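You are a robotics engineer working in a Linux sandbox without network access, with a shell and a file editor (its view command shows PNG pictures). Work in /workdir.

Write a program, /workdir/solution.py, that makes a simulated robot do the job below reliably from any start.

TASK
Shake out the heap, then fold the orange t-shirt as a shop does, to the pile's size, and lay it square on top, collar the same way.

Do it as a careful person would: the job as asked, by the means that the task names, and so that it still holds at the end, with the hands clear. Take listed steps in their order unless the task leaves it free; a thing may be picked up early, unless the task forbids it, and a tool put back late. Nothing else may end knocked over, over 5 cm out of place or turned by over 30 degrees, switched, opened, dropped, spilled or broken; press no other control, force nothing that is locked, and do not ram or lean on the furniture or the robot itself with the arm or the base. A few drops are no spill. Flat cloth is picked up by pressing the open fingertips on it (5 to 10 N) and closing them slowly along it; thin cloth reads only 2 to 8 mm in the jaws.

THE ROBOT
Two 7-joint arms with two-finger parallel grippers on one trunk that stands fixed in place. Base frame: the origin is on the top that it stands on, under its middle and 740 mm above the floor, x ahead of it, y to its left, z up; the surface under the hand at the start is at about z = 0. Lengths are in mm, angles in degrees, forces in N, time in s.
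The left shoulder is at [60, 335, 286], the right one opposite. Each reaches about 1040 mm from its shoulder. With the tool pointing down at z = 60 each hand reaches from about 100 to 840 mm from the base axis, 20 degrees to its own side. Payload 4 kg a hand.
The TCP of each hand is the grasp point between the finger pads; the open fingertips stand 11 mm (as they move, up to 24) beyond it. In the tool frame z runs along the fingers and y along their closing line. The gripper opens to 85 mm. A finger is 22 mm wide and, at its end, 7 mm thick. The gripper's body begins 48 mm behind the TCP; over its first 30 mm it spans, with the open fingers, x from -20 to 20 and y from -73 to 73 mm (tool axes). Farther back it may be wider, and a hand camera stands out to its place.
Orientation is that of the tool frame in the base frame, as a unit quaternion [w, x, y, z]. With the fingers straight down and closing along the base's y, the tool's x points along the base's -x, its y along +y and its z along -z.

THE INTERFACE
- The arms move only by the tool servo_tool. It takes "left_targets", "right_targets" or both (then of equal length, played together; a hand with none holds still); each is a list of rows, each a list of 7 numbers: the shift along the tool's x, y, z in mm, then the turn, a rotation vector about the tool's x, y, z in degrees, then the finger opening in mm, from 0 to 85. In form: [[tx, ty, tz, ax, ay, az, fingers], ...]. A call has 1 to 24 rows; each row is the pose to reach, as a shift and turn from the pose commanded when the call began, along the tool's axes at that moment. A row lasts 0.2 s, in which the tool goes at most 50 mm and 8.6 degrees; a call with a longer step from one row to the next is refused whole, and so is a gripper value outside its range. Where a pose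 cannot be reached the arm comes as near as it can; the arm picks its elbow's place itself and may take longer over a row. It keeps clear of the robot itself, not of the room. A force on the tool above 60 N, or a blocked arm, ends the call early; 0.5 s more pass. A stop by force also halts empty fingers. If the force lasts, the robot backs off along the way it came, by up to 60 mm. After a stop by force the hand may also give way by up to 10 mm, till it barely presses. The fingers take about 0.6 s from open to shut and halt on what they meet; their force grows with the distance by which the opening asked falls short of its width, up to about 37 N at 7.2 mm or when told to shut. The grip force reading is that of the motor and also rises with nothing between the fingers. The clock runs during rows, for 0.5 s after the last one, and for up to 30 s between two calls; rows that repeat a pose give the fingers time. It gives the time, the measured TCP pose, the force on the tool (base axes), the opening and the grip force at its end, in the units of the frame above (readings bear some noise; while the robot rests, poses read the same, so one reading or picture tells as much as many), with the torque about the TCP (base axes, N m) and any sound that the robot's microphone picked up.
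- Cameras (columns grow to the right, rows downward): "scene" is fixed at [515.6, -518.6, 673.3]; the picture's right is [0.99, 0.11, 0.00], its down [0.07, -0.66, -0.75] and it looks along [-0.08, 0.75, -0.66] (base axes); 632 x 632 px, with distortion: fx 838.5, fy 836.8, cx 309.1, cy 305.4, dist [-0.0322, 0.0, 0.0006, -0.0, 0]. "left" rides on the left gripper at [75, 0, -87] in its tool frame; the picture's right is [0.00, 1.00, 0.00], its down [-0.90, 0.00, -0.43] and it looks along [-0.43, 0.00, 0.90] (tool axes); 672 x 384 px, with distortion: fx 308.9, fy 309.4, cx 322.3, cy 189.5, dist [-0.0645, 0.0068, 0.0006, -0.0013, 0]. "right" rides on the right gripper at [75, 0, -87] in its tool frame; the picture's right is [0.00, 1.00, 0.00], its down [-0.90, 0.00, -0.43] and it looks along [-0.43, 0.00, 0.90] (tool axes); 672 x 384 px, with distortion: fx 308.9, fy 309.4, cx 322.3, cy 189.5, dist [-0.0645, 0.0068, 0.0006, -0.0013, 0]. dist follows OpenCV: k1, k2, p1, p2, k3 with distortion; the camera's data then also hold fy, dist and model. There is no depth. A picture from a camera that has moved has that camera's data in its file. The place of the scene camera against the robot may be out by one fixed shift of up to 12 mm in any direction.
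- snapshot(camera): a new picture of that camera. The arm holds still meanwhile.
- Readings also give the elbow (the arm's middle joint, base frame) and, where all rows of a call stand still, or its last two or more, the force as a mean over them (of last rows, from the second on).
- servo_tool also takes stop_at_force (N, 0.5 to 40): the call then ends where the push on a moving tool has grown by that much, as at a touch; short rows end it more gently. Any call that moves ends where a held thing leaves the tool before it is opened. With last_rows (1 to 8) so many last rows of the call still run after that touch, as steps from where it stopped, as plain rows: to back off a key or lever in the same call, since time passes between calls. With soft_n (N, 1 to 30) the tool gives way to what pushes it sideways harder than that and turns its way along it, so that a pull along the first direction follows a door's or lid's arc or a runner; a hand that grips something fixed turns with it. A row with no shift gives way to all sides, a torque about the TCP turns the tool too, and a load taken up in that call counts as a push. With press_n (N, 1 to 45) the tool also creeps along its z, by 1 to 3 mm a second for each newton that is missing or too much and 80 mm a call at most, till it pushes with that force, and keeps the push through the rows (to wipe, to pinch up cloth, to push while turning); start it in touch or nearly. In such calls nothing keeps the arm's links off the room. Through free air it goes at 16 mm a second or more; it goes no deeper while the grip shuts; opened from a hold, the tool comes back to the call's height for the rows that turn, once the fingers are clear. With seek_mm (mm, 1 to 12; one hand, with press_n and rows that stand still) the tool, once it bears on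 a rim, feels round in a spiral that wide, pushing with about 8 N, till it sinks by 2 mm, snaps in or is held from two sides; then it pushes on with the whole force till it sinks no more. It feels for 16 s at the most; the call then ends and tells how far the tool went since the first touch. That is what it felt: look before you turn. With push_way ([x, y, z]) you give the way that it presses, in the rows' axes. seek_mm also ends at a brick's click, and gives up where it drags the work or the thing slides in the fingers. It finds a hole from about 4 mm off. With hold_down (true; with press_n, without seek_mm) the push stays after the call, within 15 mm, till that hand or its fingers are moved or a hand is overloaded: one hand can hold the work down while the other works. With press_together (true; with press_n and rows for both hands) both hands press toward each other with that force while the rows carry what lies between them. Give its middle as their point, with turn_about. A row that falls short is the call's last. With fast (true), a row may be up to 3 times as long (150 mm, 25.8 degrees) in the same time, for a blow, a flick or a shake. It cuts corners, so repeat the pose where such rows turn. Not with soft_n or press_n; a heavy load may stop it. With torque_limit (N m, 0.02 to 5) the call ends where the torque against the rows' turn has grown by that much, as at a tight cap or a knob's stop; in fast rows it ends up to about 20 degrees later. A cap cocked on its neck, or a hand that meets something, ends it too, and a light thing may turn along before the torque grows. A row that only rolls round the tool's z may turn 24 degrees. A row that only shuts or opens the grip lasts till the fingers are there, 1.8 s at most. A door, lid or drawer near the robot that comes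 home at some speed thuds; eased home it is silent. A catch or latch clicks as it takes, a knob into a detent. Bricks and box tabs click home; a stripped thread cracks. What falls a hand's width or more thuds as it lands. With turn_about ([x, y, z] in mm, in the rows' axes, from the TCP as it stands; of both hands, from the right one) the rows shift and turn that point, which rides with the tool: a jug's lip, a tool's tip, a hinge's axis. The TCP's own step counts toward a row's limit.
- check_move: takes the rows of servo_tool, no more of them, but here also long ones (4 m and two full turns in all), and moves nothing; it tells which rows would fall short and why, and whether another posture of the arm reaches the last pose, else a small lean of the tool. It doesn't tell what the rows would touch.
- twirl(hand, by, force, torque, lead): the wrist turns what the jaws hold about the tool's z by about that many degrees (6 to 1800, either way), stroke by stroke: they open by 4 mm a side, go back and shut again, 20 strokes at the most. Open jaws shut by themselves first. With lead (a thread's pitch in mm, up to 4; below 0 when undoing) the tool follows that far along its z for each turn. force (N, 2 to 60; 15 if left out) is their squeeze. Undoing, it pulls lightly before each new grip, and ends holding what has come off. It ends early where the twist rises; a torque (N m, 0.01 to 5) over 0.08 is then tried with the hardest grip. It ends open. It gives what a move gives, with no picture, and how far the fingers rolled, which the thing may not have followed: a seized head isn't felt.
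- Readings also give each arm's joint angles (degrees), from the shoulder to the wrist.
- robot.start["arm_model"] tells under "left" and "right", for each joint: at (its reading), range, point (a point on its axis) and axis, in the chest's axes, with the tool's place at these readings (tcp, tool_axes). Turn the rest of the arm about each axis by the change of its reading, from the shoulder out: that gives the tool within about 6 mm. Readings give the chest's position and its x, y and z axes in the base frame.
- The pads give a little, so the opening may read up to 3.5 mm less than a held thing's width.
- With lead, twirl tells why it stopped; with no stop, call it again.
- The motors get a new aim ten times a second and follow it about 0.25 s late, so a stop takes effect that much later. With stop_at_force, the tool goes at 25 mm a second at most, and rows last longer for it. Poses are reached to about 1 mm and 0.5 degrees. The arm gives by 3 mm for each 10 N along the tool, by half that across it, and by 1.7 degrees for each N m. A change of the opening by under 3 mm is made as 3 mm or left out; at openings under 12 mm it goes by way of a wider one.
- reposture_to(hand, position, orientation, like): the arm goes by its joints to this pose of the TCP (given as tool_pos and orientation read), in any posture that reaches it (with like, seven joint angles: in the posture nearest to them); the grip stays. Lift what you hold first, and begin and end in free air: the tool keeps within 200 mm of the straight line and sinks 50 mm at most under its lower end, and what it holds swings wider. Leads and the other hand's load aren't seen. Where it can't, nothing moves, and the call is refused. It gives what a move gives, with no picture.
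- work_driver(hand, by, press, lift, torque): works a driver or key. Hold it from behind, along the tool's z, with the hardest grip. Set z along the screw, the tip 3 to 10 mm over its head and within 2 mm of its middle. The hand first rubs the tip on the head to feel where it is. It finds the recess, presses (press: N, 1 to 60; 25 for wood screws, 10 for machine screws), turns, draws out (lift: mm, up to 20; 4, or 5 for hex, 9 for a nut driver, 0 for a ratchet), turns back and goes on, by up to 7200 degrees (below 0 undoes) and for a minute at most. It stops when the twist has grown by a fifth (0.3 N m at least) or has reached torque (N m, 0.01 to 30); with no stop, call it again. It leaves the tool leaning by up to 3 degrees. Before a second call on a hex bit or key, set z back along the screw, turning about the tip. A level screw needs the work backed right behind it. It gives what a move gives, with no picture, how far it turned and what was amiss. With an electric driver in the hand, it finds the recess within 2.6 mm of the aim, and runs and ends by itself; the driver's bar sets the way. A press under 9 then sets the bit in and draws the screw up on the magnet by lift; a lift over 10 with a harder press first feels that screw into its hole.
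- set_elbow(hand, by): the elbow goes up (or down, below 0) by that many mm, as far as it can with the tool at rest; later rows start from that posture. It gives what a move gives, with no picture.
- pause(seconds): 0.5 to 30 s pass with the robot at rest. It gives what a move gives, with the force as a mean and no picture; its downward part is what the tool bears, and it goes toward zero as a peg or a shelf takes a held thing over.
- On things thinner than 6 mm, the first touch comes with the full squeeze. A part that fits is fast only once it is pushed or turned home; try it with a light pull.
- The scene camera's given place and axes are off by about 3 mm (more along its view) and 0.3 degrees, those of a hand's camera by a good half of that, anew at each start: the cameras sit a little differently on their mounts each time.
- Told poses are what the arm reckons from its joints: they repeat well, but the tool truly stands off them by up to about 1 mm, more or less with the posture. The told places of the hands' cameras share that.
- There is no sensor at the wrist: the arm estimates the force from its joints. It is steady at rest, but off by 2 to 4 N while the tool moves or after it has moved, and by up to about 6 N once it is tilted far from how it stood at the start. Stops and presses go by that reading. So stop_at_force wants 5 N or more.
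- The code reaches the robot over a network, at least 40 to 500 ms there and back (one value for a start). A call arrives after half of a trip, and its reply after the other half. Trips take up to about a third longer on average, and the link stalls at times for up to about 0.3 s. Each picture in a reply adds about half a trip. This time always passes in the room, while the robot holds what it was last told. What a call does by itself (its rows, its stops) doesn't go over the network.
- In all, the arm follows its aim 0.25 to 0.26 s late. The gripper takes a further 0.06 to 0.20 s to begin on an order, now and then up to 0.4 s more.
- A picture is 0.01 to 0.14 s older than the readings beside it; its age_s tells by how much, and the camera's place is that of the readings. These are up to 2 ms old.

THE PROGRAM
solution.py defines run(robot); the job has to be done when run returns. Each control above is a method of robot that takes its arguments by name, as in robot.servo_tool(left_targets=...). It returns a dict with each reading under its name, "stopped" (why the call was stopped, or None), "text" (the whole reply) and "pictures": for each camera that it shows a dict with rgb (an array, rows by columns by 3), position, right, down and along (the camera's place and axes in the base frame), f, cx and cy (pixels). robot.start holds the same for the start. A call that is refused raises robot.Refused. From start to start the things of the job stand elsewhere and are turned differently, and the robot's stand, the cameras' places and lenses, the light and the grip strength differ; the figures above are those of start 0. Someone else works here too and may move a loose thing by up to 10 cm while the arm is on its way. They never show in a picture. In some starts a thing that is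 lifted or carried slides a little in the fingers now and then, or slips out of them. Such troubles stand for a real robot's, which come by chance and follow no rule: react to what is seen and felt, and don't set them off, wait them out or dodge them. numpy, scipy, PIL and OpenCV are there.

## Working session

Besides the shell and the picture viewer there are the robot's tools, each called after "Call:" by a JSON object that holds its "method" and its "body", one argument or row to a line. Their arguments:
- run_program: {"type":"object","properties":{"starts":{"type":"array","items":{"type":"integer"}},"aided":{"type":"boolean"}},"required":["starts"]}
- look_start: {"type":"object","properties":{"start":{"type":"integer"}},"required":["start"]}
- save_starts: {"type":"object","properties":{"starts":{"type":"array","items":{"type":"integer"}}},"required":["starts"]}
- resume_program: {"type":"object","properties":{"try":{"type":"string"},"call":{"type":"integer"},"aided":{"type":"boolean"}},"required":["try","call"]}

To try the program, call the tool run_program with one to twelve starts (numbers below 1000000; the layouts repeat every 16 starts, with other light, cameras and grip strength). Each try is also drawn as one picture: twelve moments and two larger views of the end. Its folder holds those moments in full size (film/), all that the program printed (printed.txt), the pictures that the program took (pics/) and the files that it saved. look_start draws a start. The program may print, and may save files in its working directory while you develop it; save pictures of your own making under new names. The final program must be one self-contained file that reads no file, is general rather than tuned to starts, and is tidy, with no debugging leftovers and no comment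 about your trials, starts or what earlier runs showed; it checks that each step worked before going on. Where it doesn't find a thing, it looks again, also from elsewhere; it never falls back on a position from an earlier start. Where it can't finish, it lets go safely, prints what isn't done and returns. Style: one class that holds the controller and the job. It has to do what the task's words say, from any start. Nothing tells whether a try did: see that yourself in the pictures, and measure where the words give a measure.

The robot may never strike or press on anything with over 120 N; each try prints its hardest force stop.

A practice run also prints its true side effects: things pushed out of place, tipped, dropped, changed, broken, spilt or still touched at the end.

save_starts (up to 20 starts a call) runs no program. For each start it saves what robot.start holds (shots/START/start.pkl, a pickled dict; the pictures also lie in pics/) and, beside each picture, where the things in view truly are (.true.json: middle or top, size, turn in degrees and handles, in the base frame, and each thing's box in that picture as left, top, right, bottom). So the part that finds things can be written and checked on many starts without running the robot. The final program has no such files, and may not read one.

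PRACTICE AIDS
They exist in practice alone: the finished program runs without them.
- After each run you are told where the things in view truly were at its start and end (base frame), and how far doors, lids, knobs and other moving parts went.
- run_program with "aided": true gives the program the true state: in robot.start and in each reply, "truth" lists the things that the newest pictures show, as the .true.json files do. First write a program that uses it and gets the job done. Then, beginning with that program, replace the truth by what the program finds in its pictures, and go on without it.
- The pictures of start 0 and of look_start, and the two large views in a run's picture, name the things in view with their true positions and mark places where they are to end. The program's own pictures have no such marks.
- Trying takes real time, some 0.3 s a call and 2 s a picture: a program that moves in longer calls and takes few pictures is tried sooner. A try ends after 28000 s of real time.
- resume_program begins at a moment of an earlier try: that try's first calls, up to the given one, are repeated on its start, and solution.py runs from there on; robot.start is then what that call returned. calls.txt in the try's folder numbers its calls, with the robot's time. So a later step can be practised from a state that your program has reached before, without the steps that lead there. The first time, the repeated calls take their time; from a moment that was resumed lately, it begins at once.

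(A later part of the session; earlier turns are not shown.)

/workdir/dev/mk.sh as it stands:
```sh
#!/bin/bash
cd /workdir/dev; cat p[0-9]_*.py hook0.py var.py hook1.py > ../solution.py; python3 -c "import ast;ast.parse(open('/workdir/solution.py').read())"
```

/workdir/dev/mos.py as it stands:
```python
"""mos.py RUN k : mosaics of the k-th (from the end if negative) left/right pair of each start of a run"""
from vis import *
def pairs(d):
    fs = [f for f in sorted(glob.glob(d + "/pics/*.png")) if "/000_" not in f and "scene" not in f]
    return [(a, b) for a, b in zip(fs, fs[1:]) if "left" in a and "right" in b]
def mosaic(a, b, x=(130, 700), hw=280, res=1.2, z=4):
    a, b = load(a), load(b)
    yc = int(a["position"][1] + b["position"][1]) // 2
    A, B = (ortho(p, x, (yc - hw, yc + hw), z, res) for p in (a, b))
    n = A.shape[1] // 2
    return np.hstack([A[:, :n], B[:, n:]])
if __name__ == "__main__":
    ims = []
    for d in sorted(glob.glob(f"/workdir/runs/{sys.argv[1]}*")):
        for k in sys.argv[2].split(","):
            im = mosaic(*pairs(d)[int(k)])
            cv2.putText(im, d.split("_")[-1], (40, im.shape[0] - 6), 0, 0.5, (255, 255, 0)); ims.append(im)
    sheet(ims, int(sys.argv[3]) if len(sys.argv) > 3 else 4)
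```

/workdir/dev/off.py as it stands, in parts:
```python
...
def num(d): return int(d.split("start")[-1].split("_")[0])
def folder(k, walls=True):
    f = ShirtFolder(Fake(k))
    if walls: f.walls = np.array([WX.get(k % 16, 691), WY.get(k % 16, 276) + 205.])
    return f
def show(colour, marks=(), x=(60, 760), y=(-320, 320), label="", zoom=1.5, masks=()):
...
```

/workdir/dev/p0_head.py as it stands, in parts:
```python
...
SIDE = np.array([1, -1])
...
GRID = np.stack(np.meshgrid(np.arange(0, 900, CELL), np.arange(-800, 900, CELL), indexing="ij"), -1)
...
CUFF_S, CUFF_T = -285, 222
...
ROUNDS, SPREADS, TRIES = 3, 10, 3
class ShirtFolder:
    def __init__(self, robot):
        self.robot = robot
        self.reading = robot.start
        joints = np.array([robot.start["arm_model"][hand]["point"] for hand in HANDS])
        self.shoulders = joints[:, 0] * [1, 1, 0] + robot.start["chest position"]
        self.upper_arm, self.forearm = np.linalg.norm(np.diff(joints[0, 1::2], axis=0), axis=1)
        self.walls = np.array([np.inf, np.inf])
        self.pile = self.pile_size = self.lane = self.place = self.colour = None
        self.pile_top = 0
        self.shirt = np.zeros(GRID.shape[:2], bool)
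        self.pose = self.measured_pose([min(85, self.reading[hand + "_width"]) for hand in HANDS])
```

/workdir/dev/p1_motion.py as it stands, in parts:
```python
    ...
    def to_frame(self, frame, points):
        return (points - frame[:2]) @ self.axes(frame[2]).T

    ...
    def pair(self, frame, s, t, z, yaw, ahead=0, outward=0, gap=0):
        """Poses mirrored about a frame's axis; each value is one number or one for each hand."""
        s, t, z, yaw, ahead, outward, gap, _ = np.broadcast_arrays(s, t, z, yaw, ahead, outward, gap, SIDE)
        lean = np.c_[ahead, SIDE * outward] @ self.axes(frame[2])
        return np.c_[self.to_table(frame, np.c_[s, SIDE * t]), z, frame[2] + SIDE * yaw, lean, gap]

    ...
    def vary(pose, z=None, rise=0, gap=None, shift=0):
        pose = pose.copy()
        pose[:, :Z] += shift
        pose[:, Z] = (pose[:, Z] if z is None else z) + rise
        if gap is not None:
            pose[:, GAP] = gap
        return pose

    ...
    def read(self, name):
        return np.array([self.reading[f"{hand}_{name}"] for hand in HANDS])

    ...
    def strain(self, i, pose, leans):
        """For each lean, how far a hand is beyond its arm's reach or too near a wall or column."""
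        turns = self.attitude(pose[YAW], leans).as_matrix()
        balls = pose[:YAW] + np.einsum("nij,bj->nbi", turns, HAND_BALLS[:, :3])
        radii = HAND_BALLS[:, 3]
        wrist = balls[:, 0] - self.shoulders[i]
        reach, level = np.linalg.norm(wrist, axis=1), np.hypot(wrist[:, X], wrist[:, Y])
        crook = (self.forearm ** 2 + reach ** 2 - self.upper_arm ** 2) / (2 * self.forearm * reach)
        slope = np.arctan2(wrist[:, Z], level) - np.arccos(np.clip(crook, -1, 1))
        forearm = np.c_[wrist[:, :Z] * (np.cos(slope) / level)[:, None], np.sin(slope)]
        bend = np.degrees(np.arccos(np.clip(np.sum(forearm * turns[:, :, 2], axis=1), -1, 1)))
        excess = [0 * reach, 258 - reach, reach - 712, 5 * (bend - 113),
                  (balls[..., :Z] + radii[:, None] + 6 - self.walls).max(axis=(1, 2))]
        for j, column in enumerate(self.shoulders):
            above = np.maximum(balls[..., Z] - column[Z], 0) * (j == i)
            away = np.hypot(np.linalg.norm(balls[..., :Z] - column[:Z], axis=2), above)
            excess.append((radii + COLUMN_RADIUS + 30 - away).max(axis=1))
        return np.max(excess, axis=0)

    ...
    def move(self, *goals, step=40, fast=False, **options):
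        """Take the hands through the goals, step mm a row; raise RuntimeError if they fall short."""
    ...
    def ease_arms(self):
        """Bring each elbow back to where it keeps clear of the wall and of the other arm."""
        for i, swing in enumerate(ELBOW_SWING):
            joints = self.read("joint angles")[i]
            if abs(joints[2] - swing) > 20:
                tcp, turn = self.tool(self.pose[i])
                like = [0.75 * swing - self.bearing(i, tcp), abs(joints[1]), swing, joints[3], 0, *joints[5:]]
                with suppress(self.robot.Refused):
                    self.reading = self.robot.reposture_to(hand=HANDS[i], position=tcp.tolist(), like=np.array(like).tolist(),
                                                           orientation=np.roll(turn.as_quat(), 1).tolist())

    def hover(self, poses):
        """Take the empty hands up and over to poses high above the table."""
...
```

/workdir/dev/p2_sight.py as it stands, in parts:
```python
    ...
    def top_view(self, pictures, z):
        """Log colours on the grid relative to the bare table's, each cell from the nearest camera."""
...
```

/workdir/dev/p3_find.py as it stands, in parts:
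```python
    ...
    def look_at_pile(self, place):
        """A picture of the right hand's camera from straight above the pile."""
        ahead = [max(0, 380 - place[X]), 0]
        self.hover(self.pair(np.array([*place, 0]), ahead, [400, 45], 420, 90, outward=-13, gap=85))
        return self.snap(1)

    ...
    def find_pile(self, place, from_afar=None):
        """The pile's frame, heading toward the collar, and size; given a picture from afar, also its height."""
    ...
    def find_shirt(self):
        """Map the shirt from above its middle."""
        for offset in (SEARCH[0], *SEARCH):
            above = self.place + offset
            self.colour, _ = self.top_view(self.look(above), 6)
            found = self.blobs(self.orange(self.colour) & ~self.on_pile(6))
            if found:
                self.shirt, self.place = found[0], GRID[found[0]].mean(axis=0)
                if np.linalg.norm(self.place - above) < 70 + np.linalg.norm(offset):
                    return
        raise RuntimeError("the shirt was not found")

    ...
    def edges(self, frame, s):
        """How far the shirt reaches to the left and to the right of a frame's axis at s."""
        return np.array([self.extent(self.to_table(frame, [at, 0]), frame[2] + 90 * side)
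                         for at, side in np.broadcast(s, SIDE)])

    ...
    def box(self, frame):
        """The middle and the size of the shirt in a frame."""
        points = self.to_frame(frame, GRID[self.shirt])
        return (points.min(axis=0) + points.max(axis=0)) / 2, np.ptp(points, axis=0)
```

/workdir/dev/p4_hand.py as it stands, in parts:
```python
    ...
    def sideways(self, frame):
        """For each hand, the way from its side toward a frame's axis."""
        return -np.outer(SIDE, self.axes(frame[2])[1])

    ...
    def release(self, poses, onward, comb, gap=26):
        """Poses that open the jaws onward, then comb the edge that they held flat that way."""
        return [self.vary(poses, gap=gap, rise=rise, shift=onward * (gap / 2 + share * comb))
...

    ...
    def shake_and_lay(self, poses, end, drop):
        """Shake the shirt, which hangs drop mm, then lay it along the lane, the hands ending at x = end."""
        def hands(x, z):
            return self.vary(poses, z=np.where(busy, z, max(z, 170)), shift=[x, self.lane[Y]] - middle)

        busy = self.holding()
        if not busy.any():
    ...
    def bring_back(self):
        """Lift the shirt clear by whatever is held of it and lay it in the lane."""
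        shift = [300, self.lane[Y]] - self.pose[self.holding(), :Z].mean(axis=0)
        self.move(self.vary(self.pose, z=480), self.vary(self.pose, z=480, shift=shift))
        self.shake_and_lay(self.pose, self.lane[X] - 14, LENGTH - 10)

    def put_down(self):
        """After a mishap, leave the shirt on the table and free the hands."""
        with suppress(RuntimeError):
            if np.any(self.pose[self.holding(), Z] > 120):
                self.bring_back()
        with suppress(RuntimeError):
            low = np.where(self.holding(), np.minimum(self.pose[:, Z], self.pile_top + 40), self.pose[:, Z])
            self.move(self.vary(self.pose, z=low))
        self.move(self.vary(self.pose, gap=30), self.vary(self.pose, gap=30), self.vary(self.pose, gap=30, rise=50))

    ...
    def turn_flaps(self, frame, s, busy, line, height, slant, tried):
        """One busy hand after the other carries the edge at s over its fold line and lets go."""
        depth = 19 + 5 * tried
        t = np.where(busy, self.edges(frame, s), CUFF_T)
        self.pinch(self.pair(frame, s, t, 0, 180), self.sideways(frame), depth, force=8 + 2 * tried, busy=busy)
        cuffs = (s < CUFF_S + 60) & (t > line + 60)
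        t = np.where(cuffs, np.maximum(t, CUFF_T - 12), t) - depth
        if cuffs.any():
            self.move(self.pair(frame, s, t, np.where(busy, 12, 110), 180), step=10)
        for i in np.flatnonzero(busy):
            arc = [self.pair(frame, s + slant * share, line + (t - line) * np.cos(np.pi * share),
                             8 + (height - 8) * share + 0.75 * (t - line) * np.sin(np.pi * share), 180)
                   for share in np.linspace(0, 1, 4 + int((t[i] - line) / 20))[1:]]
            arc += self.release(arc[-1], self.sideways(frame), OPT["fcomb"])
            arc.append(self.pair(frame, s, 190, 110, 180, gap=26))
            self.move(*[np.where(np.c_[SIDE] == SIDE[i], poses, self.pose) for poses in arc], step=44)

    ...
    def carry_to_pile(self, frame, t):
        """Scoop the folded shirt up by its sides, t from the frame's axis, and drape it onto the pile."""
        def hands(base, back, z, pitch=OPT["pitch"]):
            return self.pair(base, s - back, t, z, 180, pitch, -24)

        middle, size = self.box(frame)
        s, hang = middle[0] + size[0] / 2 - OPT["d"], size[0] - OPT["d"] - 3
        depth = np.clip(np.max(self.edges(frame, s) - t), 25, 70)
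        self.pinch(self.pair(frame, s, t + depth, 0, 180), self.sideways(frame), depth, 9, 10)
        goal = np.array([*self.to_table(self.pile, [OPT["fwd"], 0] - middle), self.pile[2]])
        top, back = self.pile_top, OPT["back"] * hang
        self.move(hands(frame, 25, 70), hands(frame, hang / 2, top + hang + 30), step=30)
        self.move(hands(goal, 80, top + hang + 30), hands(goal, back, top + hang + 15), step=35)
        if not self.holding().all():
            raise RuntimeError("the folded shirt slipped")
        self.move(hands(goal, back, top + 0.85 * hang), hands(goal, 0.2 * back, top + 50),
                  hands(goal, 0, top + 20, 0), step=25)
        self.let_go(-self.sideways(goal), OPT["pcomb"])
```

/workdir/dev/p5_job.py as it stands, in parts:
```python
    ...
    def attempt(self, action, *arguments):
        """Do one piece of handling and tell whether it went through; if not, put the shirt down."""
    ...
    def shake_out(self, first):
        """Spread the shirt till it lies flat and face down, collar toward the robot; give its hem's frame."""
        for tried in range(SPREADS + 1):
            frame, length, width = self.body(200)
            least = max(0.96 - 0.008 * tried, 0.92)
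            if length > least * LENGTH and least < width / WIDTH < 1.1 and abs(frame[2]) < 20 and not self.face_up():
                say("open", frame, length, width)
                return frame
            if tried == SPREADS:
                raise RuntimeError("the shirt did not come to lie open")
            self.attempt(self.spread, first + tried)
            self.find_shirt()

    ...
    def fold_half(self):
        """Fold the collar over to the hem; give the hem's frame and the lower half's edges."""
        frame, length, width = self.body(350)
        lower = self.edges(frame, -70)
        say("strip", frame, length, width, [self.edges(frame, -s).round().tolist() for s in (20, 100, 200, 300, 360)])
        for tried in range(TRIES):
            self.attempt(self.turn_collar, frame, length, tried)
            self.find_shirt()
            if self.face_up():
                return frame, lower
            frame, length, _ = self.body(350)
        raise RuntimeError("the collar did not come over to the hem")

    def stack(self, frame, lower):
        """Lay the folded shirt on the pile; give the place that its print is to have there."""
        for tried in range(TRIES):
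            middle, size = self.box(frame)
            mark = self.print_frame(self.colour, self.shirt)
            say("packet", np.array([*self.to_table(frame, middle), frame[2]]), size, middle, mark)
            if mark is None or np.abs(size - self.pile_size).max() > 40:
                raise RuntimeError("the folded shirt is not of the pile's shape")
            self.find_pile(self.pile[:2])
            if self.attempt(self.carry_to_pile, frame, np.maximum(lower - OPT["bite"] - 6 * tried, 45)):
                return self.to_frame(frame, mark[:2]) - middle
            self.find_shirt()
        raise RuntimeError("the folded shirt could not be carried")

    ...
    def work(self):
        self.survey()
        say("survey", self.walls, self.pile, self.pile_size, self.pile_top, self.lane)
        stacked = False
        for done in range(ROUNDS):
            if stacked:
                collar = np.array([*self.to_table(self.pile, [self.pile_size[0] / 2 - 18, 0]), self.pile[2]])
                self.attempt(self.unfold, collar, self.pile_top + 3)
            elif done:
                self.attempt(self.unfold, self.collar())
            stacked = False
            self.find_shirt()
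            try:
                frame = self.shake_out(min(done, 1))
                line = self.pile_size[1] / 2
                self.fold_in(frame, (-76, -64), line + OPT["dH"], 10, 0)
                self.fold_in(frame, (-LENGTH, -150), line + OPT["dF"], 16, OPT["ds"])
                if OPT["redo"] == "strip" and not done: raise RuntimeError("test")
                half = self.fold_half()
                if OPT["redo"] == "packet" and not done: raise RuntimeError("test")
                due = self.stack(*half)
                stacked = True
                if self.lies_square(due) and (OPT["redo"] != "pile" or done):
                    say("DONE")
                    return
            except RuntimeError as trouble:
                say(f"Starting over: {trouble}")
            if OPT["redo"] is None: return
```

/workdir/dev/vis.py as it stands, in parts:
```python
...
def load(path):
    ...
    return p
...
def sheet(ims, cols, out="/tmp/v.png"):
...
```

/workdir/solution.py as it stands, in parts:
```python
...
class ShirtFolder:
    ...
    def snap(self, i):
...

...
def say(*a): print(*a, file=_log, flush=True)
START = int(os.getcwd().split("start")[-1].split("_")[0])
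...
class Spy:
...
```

View /tmp/v.png

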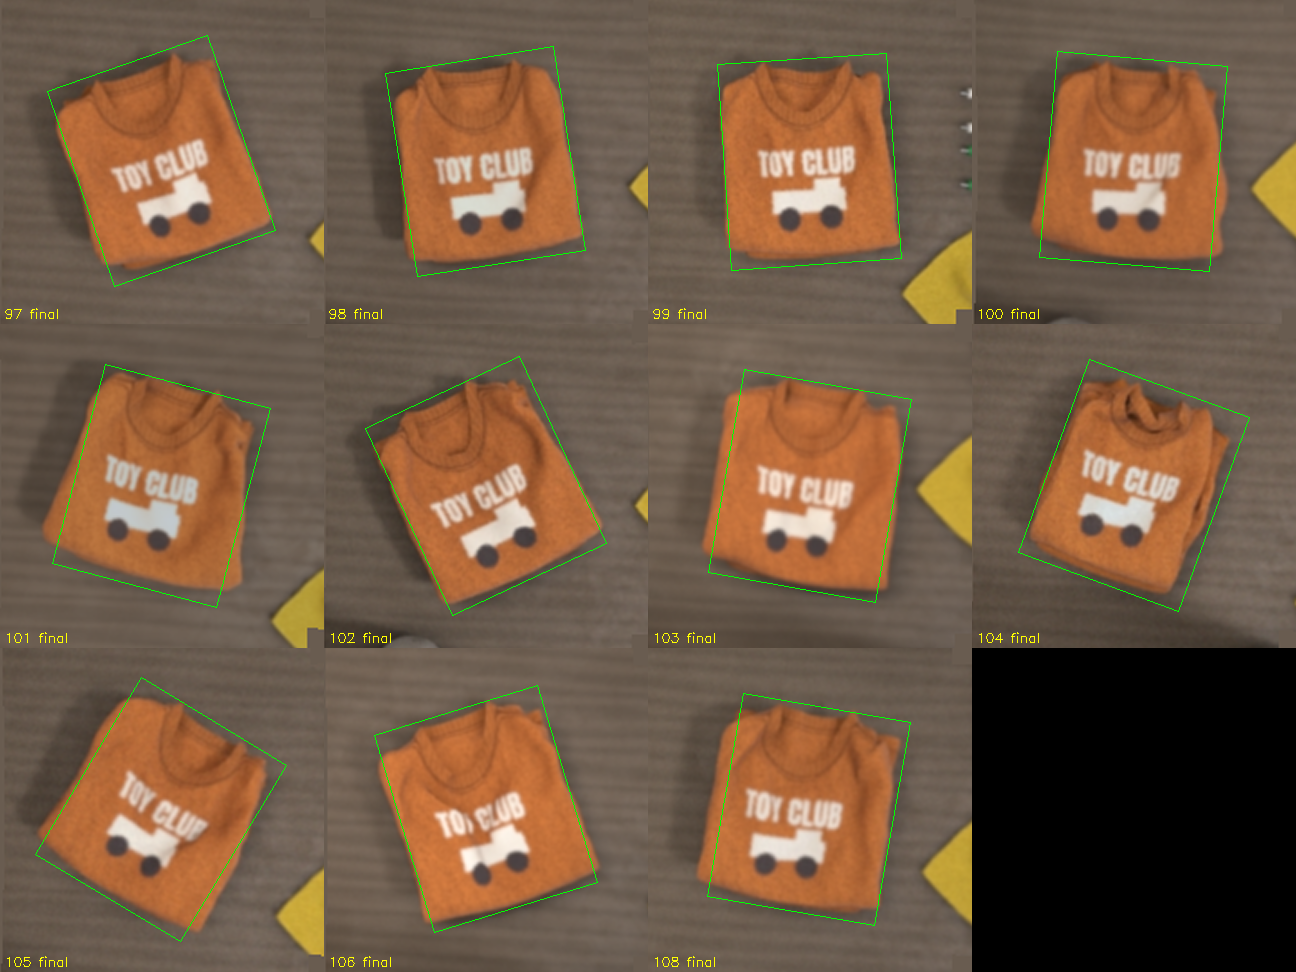

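```bash
cd /workdir/dev && grep -E "^#(6[6-9]|7[0-9]) " ../runs/016_start96/log.txt | grep -v snap | sed -E 's/\[[0-9]+s t=[0-9.]+\] //; s/ F[-0-9,]+//g' | cut -c1-230; echo; grep -E "^#(19|2[0-3]) " ../runs/016_start102/log.txt | cut -c1-260; echo; grep -hE "^#(1[3-8]) " ../runs/016_start101/log.txt | sed -E 's/ [EJ][-0-9,]+//g' | cut -c1-260; grep -hE "^#(1[5-9]|20) " ../runs/016_start103/log.txt | sed -E 's/ [EJ][-0-9,]+//g' | cut -c1-260; grep -h "^flap" ../runs/016_start104/log.txt;  python stage.py 016 open,flap:1,strip,packet 4 104; cp /tmp/v.png /tmp/v1.png; python stage.py 016 hem 6 101,103
```

```text
#67 servo find_pile/look_at_pile/hover n=6 | 380,47,431 w85.2 E120,291,701 J38,10,5,75,-12,89,57 | 264,-403,431 w85.2 E11,-289,702 J-45,-9,-8,93,-12,103,125 
#68 repos stack/find_pile/look_at_pile/hover/ease_arms n=0 | 380,47,430 w85.2 E120,291,701 J38,10,5,75,-12,89,57 | 265,-403,431 w85.2 E24,-272,701 J-63,-9,-22,92,-13,104,129 
#70 servo attempt/carry_to_pile/pinch n=7 | 517,109,90 w52.4 E285,180,608 J35,40,22,96,-31,48,2 | 522,-66,90 w52.4 E241,14,447 J-120,-67,-99,89,-74,86,27 
#71 servo attempt/carry_to_pile/pinch n=5 | 517,109,26 w52.9 E320,173,577 J32,46,18,98,-35,39,6 | 521,-66,26 w52.9 E251,24,410 J-120,-72,-104,91,-80,81,30 
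#72 servo attempt/carry_to_pile/pinch n=7 | 518,90,30 w7.7 E344,232,581 J20,45,7,102,-47,36,22 | 521,-46,31 w7.7 E275,2,429 J-125,-69,-109,95,-87,83,39 
#73 servo attempt/carry_to_pile/pinch n=1 | 516,89,40 w7.1 E337,232,587 J21,44,8,102,-46,37,21 | 521,-45,41 w7.1 E272,2,436 J-124,-68,-108,95,-86,84,38 
#74 servo stack/attempt/carry_to_pile n=7 | 449,88,217 w7.1 E153,286,694 J28,14,10,116,-37,36,7 | 452,-49,217 w6.8 E128,-19,561 J-104,-48,-88,110,-76,82,37 
#75 servo stack/attempt/carry_to_pile n=18 | 218,-286,218 w6.8 E101,80,622 J82,37,17,75,-22,54,-87 | 274,-406,218 w6.8 E251,-277,657 J-168,-27,-99,120,-33,86,114 STOP stopped in row 15 (left hand): the arm was blocked (arm near th
#76 servo attempt/put_down/bring_back n=18 | 220,-284,330 w6.8 E98,114,645 J82,31,19,65,-20,67,-91 | 272,-403,361 w6.8 E128,-235,690 J-130,-15,-65,104,-26,102,96  STOP left hand out of reach, approached as far as the arm can: row 
#77 servo stack/attempt/put_down n=7 | 220,-283,102 w6.8 E126,49,592 J78,43,11,87,-28,33,-78 | 272,-403,101 w6.8 E367,-293,571 J-176,-46,-100,135,-53,77,143 
#78 servo stack/attempt/put_down n=4 | 220,-284,151 w29.9 E114,68,611 J80,39,13,85,-26,40,-82 | 272,-403,151 w29.9 E325,-265,606 J-169,-40,-92,131,-46,81,135 
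#79 servo find_shirt/look/hover n=8 | 281,-183,253 w48.8 E323,224,597 J24,43,-70,85,42,61,-99 | 346,-311,284 w48.8 E199,-127,628 J-127,-35,-71,113,-43,97,114  STOP left hand out of reach, approached as far as the arm can: row 3 (r

#19 [288s t=41.4] servo spread/spread_by_ends/shake_and_lay n=6 | 300,170,520 F1,-3,0 w2.0 E62,335,707 J37,0,3,67,0,113,145 | 301,-256,519 F2,3,-2 w5.2 E19,-324,705 J-17,-5,-27,71,-3,113,149 
#20 [339s t=46.3] servo spread/spread_by_ends/shake_and_lay n=21 | 614,173,42 F0,-3,1 w2.0 E371,219,546 J21,52,9,77,-8,52,152 | 615,-260,40 F-1,3,0 w5.2 E392,-362,543 J-4,53,-22,80,23,52,128 
#21 [357s t=47.6] servo spread_by_ends/shake_and_lay/let_go n=7 | 615,174,42 F2,0,2 w25.2 E371,218,546 J21,52,9,77,-8,52,151 | 615,-260,40 F0,0,-1 w26.0 E391,-363,543 J-5,53,-22,80,23,52,128 STOP stopped in row 2 (left hand): the force on the tool passed its l
#22 [370s t=49.0] servo shake_out/attempt/put_down n=1 | 615,174,42 F2,0,0 w26.0 E371,218,546 J21,52,9,77,-8,52,151 | 615,-260,40 F0,0,-1 w26.0 E391,-363,543 J-5,53,-22,80,23,52,128 
#23 [386s t=50.7] servo shake_out/attempt/put_down n=4 | 615,174,91 F0,-1,-1 w30.0 E353,226,569 J20,48,9,75,-7,58,150 | 615,-260,90 F0,1,-3 w30.0 E372,-366,566 J-6,49,-24,78,22,58,130 

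#13 [39s t=23.4] servo spread/spread_by_ends/pinch n=5 | 495,142,27 F-2,0,6 w32.5 | 627,-28,28 F-2,0,7 w32.5 
#14 [81s t=25.9] servo spread/spread_by_ends/pinch n=7 | 504,132,28 F-4,3,8 w3.8 | 620,-17,27 F1,0,4 w4.9 
#15 [106s t=26.9] servo spread/spread_by_ends/pinch n=1 | 503,131,37 F-1,0,0 w3.5 | 619,-17,37 F-1,1,0 w4.9 
#16 [173s t=31.4] servo attempt/spread/spread_by_ends n=15 | 300,82,465 F-1,1,0 w3.5 | 302,-98,464 F-2,0,2 w4.9 
#17 [232s t=36.9] servo attempt/spread/spread_by_ends n=20 | 300,178,464 F0,-2,1 w3.5 | 300,-195,465 F0,2,1 w4.9 
#18 [282s t=40.6] servo attempt/spread/spread_by_ends n=15 | 299,217,465 F-2,1,1 w0.0 | 299,-232,465 F-2,-1,1 w3.5 STOP stopped in row 15 (left hand): the force on the tool changed by as much as was asked; the commanded pose now lies on the row's line, as far 
#15 [50s t=32.6] servo spread/spread_by_ends/pinch n=5 | 521,356,27 F-1,0,5 w32.0 | 679,213,33 F-2,-2,3 w32.0 
#16 [93s t=35.0] servo spread/spread_by_ends/pinch n=7 | 532,349,28 F-2,1,7 w4.4 | 669,222,28 F0,-1,4 w3.2 
#17 [115s t=35.9] servo spread/spread_by_ends/pinch n=1 | 532,347,37 F0,-1,1 w4.4 | 667,222,35 F-1,1,0 w3.2 
#18 [205s t=40.0] servo attempt/spread/spread_by_ends n=16 | 300,279,465 F0,-1,0 w4.0 | 300,103,465 F-1,0,-2 w3.2 
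#19 [262s t=44.7] servo attempt/spread/spread_by_ends n=20 | 300,378,465 F-2,-2,0 w4.4 | 300,4,465 F-1,-2,-1 w3.2 
#20 [317s t=48.6] servo attempt/spread/spread_by_ends n=15 | 300,423,465 F0,-1,0 w0.0 | 300,-41,465 F-1,-1,0 w2.4 STOP stopped in row 15 (left hand): the held thing left the tool; the commanded pose is now the measured one
flap [-70. -70.] [152.1 152.8]
flap [-70.1 -69.3] [83.6 80.5]
flap [-301.7 -302.3] [184.9 165.8]
flap [-188.6 -244.8] [82.2 62.9]
```

View /tmp/v1.png

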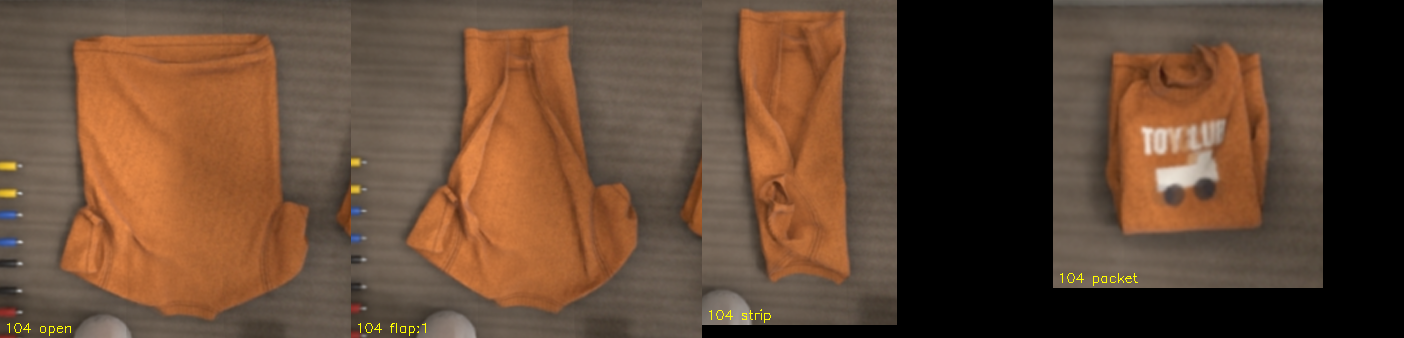

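View /tmp/v.png

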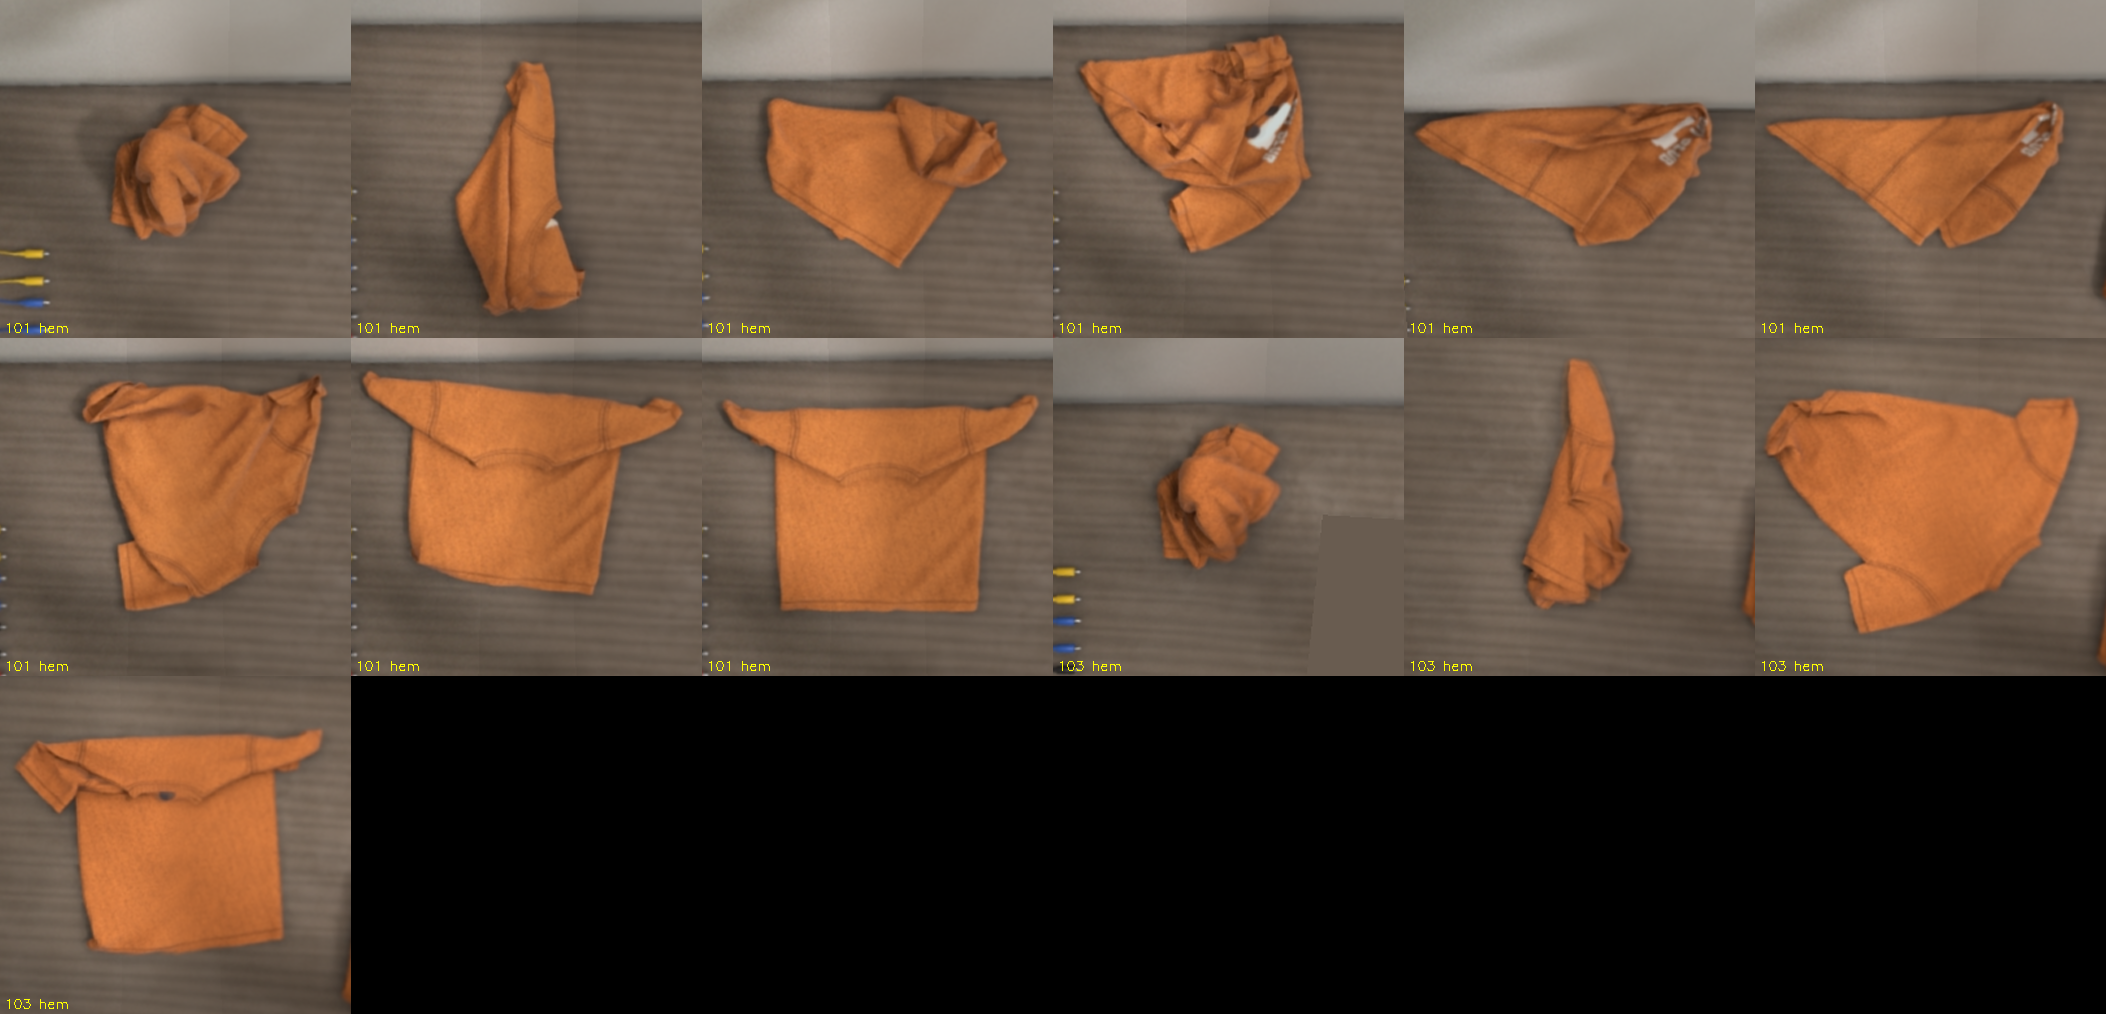

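```bash
cd /workdir/dev && grep -h "^survey" ../runs/016_start10[24]/log.txt; grep -h "^packet" ../runs/016*/log.txt | cut -d']' -f2 | tr '\n' ' '; echo; grep -E "spread_by_hem" ../runs/016_start104/log.txt | sed -E 's/\[[0-9]+s t=/[/; s/ E[-0-9,]+//g' | cut -c1-220; grep -h "^flap" ../runs/016*/log.txt | awk 'NR%4==3'; python - <<'E'
from off import *
import re
ims=[]
for r,tag,k in (("011_start56","hem",-1),("013_start72","hem",-1),("015_start88","hem",-1),("016_start106","open",0),("016_start105","open",0),("016_start103","open",0),("016_start97","open",0),("016_start102","open",0)):
    d="/workdir/runs/"+r; f=folder(num(d)); files=[x for x in sorted(glob.glob(d+"/pics/*.png")) if "/000_" not in x]; n=0; hits=[]
    for l in open(d+"/log.txt"):
        if re.match(r"#\d+ snap",l): n+=1
        if l.startswith(tag+" "): hits.append(n)
    n=hits[k]; pics=[load(x) for x in files[n-2:n]]
    c,_=f.top_view(pics,4); m=np.mean([p["position"][:2] for p in pics],axis=0)
    ims.append(show(c,x=(m[0]-280,m[0]+260),y=(m[1]-270,m[1]+270),zoom=1.3,label=r))
sheet(ims,4)
E
```

```text
survey [694. 434.] [ 285.1 -419.1   25.2] [226.1 185.7] 41.78634116657789 [590.  -42.8   0. ]
survey [596. 684.] [ 310.6 -146.8  -21. ] [225.1 186.2] 40.82899866227892 [530.  215.9   0. ]
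 [219.2 196.1  [220.8 210.6  [218.5 187.   [221.3 202.6  [205.4 181.4  [220.1 206.1  [222.1 198.6  [219.1 190.6  [216.8 196.   [214.9 188.4  [216.7 192.8  [210.8 191.1 
#29 [68.2] servo spread/spread_by_hem/pinch n=5 | 270,355,90 F0,-1,2 w31.6 J10,24,-16,140,42,40,18 | 306,94,90 F0,0,2 w32.0 J44,41,-27,96,27,48,14 
#30 [69.9] servo spread/spread_by_hem/pinch n=5 | 272,356,28 F-1,-1,11 w32.0 J18,37,-6,142,59,28,0 | 306,94,25 F0,-1,3 w32.0 J47,47,-23,98,31,39,11 
#31 [72.7] servo spread/spread_by_hem/pinch n=7 | 286,358,28 F-2,-1,8 w4.8 J16,35,-5,142,62,25,0 | 321,97,26 F-2,-1,6 w3.1 J48,47,-21,98,33,38,10 
#32 [73.6] servo spread/spread_by_hem/pinch n=1 | 286,358,38 F-1,-1,1 w4.4 J15,33,-7,142,58,27,4 | 322,96,37 F1,0,0 w3.1 J48,46,-22,98,32,40,10 
#33 [77.2] servo attempt/spread/spread_by_hem n=13 | 300,348,493 F0,0,0 w4.4 J-44,-9,-30,79,-4,108,103 | 299,83,495 F0,1,0 w2.7 J48,28,-30,38,17,114,22 
#34 [79.4] servo spread/spread_by_hem/shake_and_lay n=6 | 299,348,519 F0,-1,1 w4.4 J-44,-8,-30,73,-4,113,102 | 298,82,520 F1,-1,0 w2.7 J47,25,-31,37,15,113,23 
#35 [85.7] servo spread/spread_by_hem/shake_and_lay n=24 | 486,353,74 F-1,-1,0 w4.4 J-22,38,-28,108,28,41,68 | 486,84,75 F1,0,1 w3.1 J33,54,-24,70,22,60,32 
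#36 [86.7] servo spread/spread_by_hem/shake_and_lay n=2 | 507,353,41 F0,1,2 w4.4 J-20,43,-26,105,30,39,66 | 506,84,42 F-1,0,0 w3.1 J32,58,-23,68,23,59,33 
#37 [89.8] servo spread_by_hem/shake_and_lay/let_go n=7 | 538,352,103 F-1,0,0 w26.5 J-22,32,-27,113,36,25,60 | 537,84,104 F-1,0,0 w25.8 J39,48,-15,76,31,50,24 
flap [-285.9 -276.1] [208.4 205.7]
flap [-281.8 -297.6] [201.5 196.3]
flap [-280.2 -295.1] [178.5 201.4]
flap [-293.1 -299.9] [183.  204.3]
flap [-301.7 -302.3] [184.9 165.8]
flap [-295.5 -280.1] [190.3 207.6]
flap [-295.1 -286.7] [195.9 210.2]
flap [-288.2 -294.1] [212.3 203.8]
flap [-289.2 -286.5] [212.9 209.3]
flap [-282.5 -278.5] [204.6 211.4]
flap [-282.6 -283.5] [215.3 196.7]
flap [-288.4 -281.2] [196.8 213.2]
```

View /tmp/v.png

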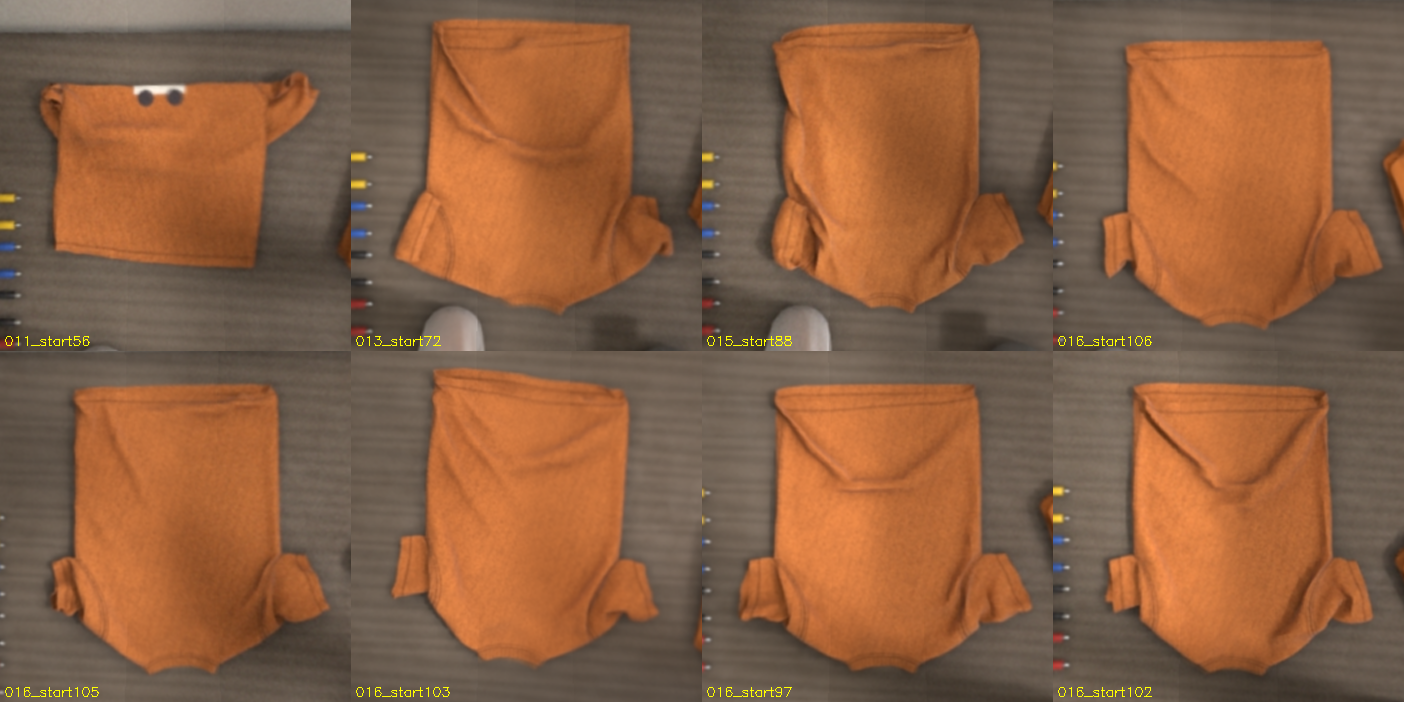

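```bash
cd /workdir/dev && python - <<'E'
def sub(fn,*pairs):
    s=open(fn).read()
    for a,b in pairs:
        assert s.count(a)==1,(fn,a,s.count(a))
        s=s.replace(a,b)
    open(fn,'w').write(s)
open('ed.py','w').write('''def sub(fn,*pairs):
    s=open(fn).read()
    for a,b in pairs:
        assert s.count(a)==1,(fn,a,s.count(a))
        s=s.replace(a,b)
    open(fn,'w').write(s)
''')
sub('p1_motion.py',("radii[:, None] + 6 - self.walls","radii[:, None] + 13 - self.walls"),
 ("if abs(joints[2] - swing) > 20:","if abs(joints[2] - swing) > 20 or joints[1] < -15:"))
sub('p3_find.py',('''        ahead = [max(0, 380 - place[X]), 0]
        self.hover(self.pair(np.array([*place, 0]), ahead, [400, 45], 420, 90, outward=-13, gap=85))
''','''        s = [max(0, 380 - place[X]), 0]
        self.hover(self.pair(np.array([*place, 0]), s, [400, 45], 420, 90, ahead=[0, -10], outward=-13, gap=85))
'''),
('''                self.shirt, self.place = found[0], GRID[found[0]].mean(axis=0)
''','''                self.shirt, self.place, self.stacked = found[0], GRID[found[0]].mean(axis=0), False
'''))
sub('p0_head.py',("        self.pile_top = 0\n","        self.pile_top = 0\n        self.stacked = False\n"))
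sub('p4_hand.py',('''        self.move(self.vary(self.pose, z=480), self.vary(self.pose, z=480, shift=shift))
''','''        self.move(self.vary(self.pose, z=np.maximum(self.pose[:, Z], 260)), self.vary(self.pose, z=480, shift=shift / 2),
                  self.vary(self.pose, z=480, shift=shift))
'''),
('''        with suppress(RuntimeError):
            for reach, step in ((CUFF_T - 35, 5), (CUFF_T + 10, 3)):
                self.move(self.pair(aloft, 0, max(half, reach), 440, 0), step=step, stop_at_force=6)
        slack = self.pair(aloft, 0, np.ptp(self.pose[:, Y]) / 2 - 10, 440, 0)
        self.shake_and_lay(slack, min(self.walls[X] - 80, 620), 370)
''','''        half = max(half, CUFF_T - OPT["short"])
        try:
            self.move(self.pair(aloft, 0, half, 440, 0), step=4, stop_at_force=6)
        except RuntimeError:
            half = np.ptp(self.pose[:, Y]) / 2 - 10
        self.shake_and_lay(self.pair(aloft, 0, half, 440, 0), min(self.walls[X] - 80, 620), 370)
'''),
('''        top, back = self.pile_top''','''        self.stacked = True
        top, back = self.pile_top'''),
('''            arc += self.release(arc[-1], self.sideways(frame), OPT["fcomb"])
''','''            if cuffs.any():
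                self.move(*[np.where(np.c_[SIDE] == SIDE[i], poses, self.pose) for poses in arc[:-3]], step=44)
                self.snap(i); say("mid", i, frame, self.to_frame(frame, self.pose[i, :2]), self.pose[i, 2:])
                arc = arc[-3:]
            arc += self.release(arc[-1], self.sideways(frame), OPT["fcomb"])
'''))
sub('p5_job.py',('''        for tried in range(TRIES):
            self.attempt(self.turn_collar''','''        if any(abs(self.edges(frame, s).sum() - self.pile_size[1]) > 32 for s in (-100, -200, -300)):
            raise RuntimeError("the sides are not folded to the pile's width")
        for tried in range(TRIES):
            self.attempt(self.turn_collar'''),
('''            middle, size = self.box(frame)
            mark''','''            self.find_pile(self.pile[:2])
            self.find_shirt()
            middle, size = self.box(frame)
            mark'''),
('''            self.find_pile(self.pile[:2])
            if self.attempt''','''            if self.attempt'''),
('''- middle
            self.find_shirt()
''','''- middle
'''),
('''        stacked = False
        for done in range(ROUNDS):
            if stacked:''','''        for done in range(ROUNDS):
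            if self.stacked:'''),
('''            stacked = False
            self.find_shirt()''','''            self.find_shirt()'''),
('''                stacked = True
''',''),
('''            if OPT["redo"] is None: return
''','''            if done: return
'''))
E
cat > hook1.py <<'E'
OPT = dict(dH=-8, dF=-15, ds=-15, over=32, zl=28, arc=0.5, sdepth=22, d=90, bite=30, fwd=6, comb=18, fcomb=15, pcomb=15, pitch=12, back=0.85, short=10, redo=None)
def run(robot):
    OPT.update(VARIANTS.get(START, {})); say(OPT)
    np.set_printoptions(precision=1, suppress=True, legacy="1.25")
    try:
        f = ShirtFolder(Spy(robot)); f.work()
        p = f.pose.copy(); p[1] = f.pair(f.pile, 0, 45, 420, 90, outward=-13, gap=85)[1]; f.move(p, p)
        pic = f.snap(1); l, t, r, b = f.robot.truth["box"]
        K = np.array([[pic["f"], 0, pic["cx"]], [0, pic["fy"], pic["cy"]], [0, 0, 1]])
        xy = cv2.undistortPoints(np.array([[[u, v] for u in (l, r) for v in (t, (t + b) / 2)] + [[(l + r) / 2, v] for v in (t, b)]], float), K, np.array(pic["dist"]))[:, 0]
        rays = np.c_[xy, np.ones(6)] @ np.array([pic["right"], pic["down"], pic["along"]])
        P = pic["position"] + rays * ((55 - pic["position"][2]) / rays[:, 2:])
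        say("aligned", f.to_frame(f.pile, P[:, :2]).round().tolist())
    except Exception: say(traceback.format_exc()[-900:])
E
sed -i 's/p\[1\] = f.pair(f.pile, 0, 45, 420, 90, outward=-13, gap=85)\[1\]/p[1] = f.pair(f.pile, 0, 20, 420, 90, outward=-25.5, gap=85)[1]/' hook1.py
cat > var.py <<'E'
VARIANTS = {
 112: dict(), 113: dict(redo="strip"), 114: dict(arc=0.35), 115: dict(arc=0.35, redo="pile"), 116: dict(ds=-30), 117: dict(ds=-30),
 118: dict(arc=0.35, ds=-30), 119: dict(redo="packet"), 120: dict(), 121: dict(arc=0.35), 122: dict(ds=-30), 125: dict(back=1.0)}
E
python -c "
import json,glob
print(json.load(open(glob.glob('/workdir/shots/0/pics/*right*.true.json')[0]))if 1 else 0)" | cut -c1-600; bash mk.sh; python -m pyflakes ../solution.py 2>&1 | head
```

```text
{'time_s': 0.0, 'things': [{'name': 'orange t-shirt', 'centre': [576.0, -36.0, 32.0], 'corners': [[483.0, 28.0, 4.0], [607.0, -160.0, 9.0], [669.0, -93.0, 2.0], [519.0, 72.0, 3.0]], 'top_z': 111.0, 'own_corners': [[497.0, -29.0, 1.0], [570.0, -32.0, 1.0], [611.0, -141.0, 1.0], [532.0, 48.0, 1.0]], 'lies_open': 0.21, 'neck': [656.0, -70.0, 5.0], 'box': [376, 98, 559, 252]}, {'name': 'yellow plug', 'centre': [436.0, 276.0, 6.0], 'size': [12.0, 12.0, 45.0], 'yaw': -179.0, 'tilt': 90, 'foot_top_z': [0.0, 12.0]}, {'name': 'yellow plug', 'centre': [394.0, 276.0, 6.0], 'size': [12.0, 12.0, 45.0], 'ya
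python3.13: No module named pyflakes
```

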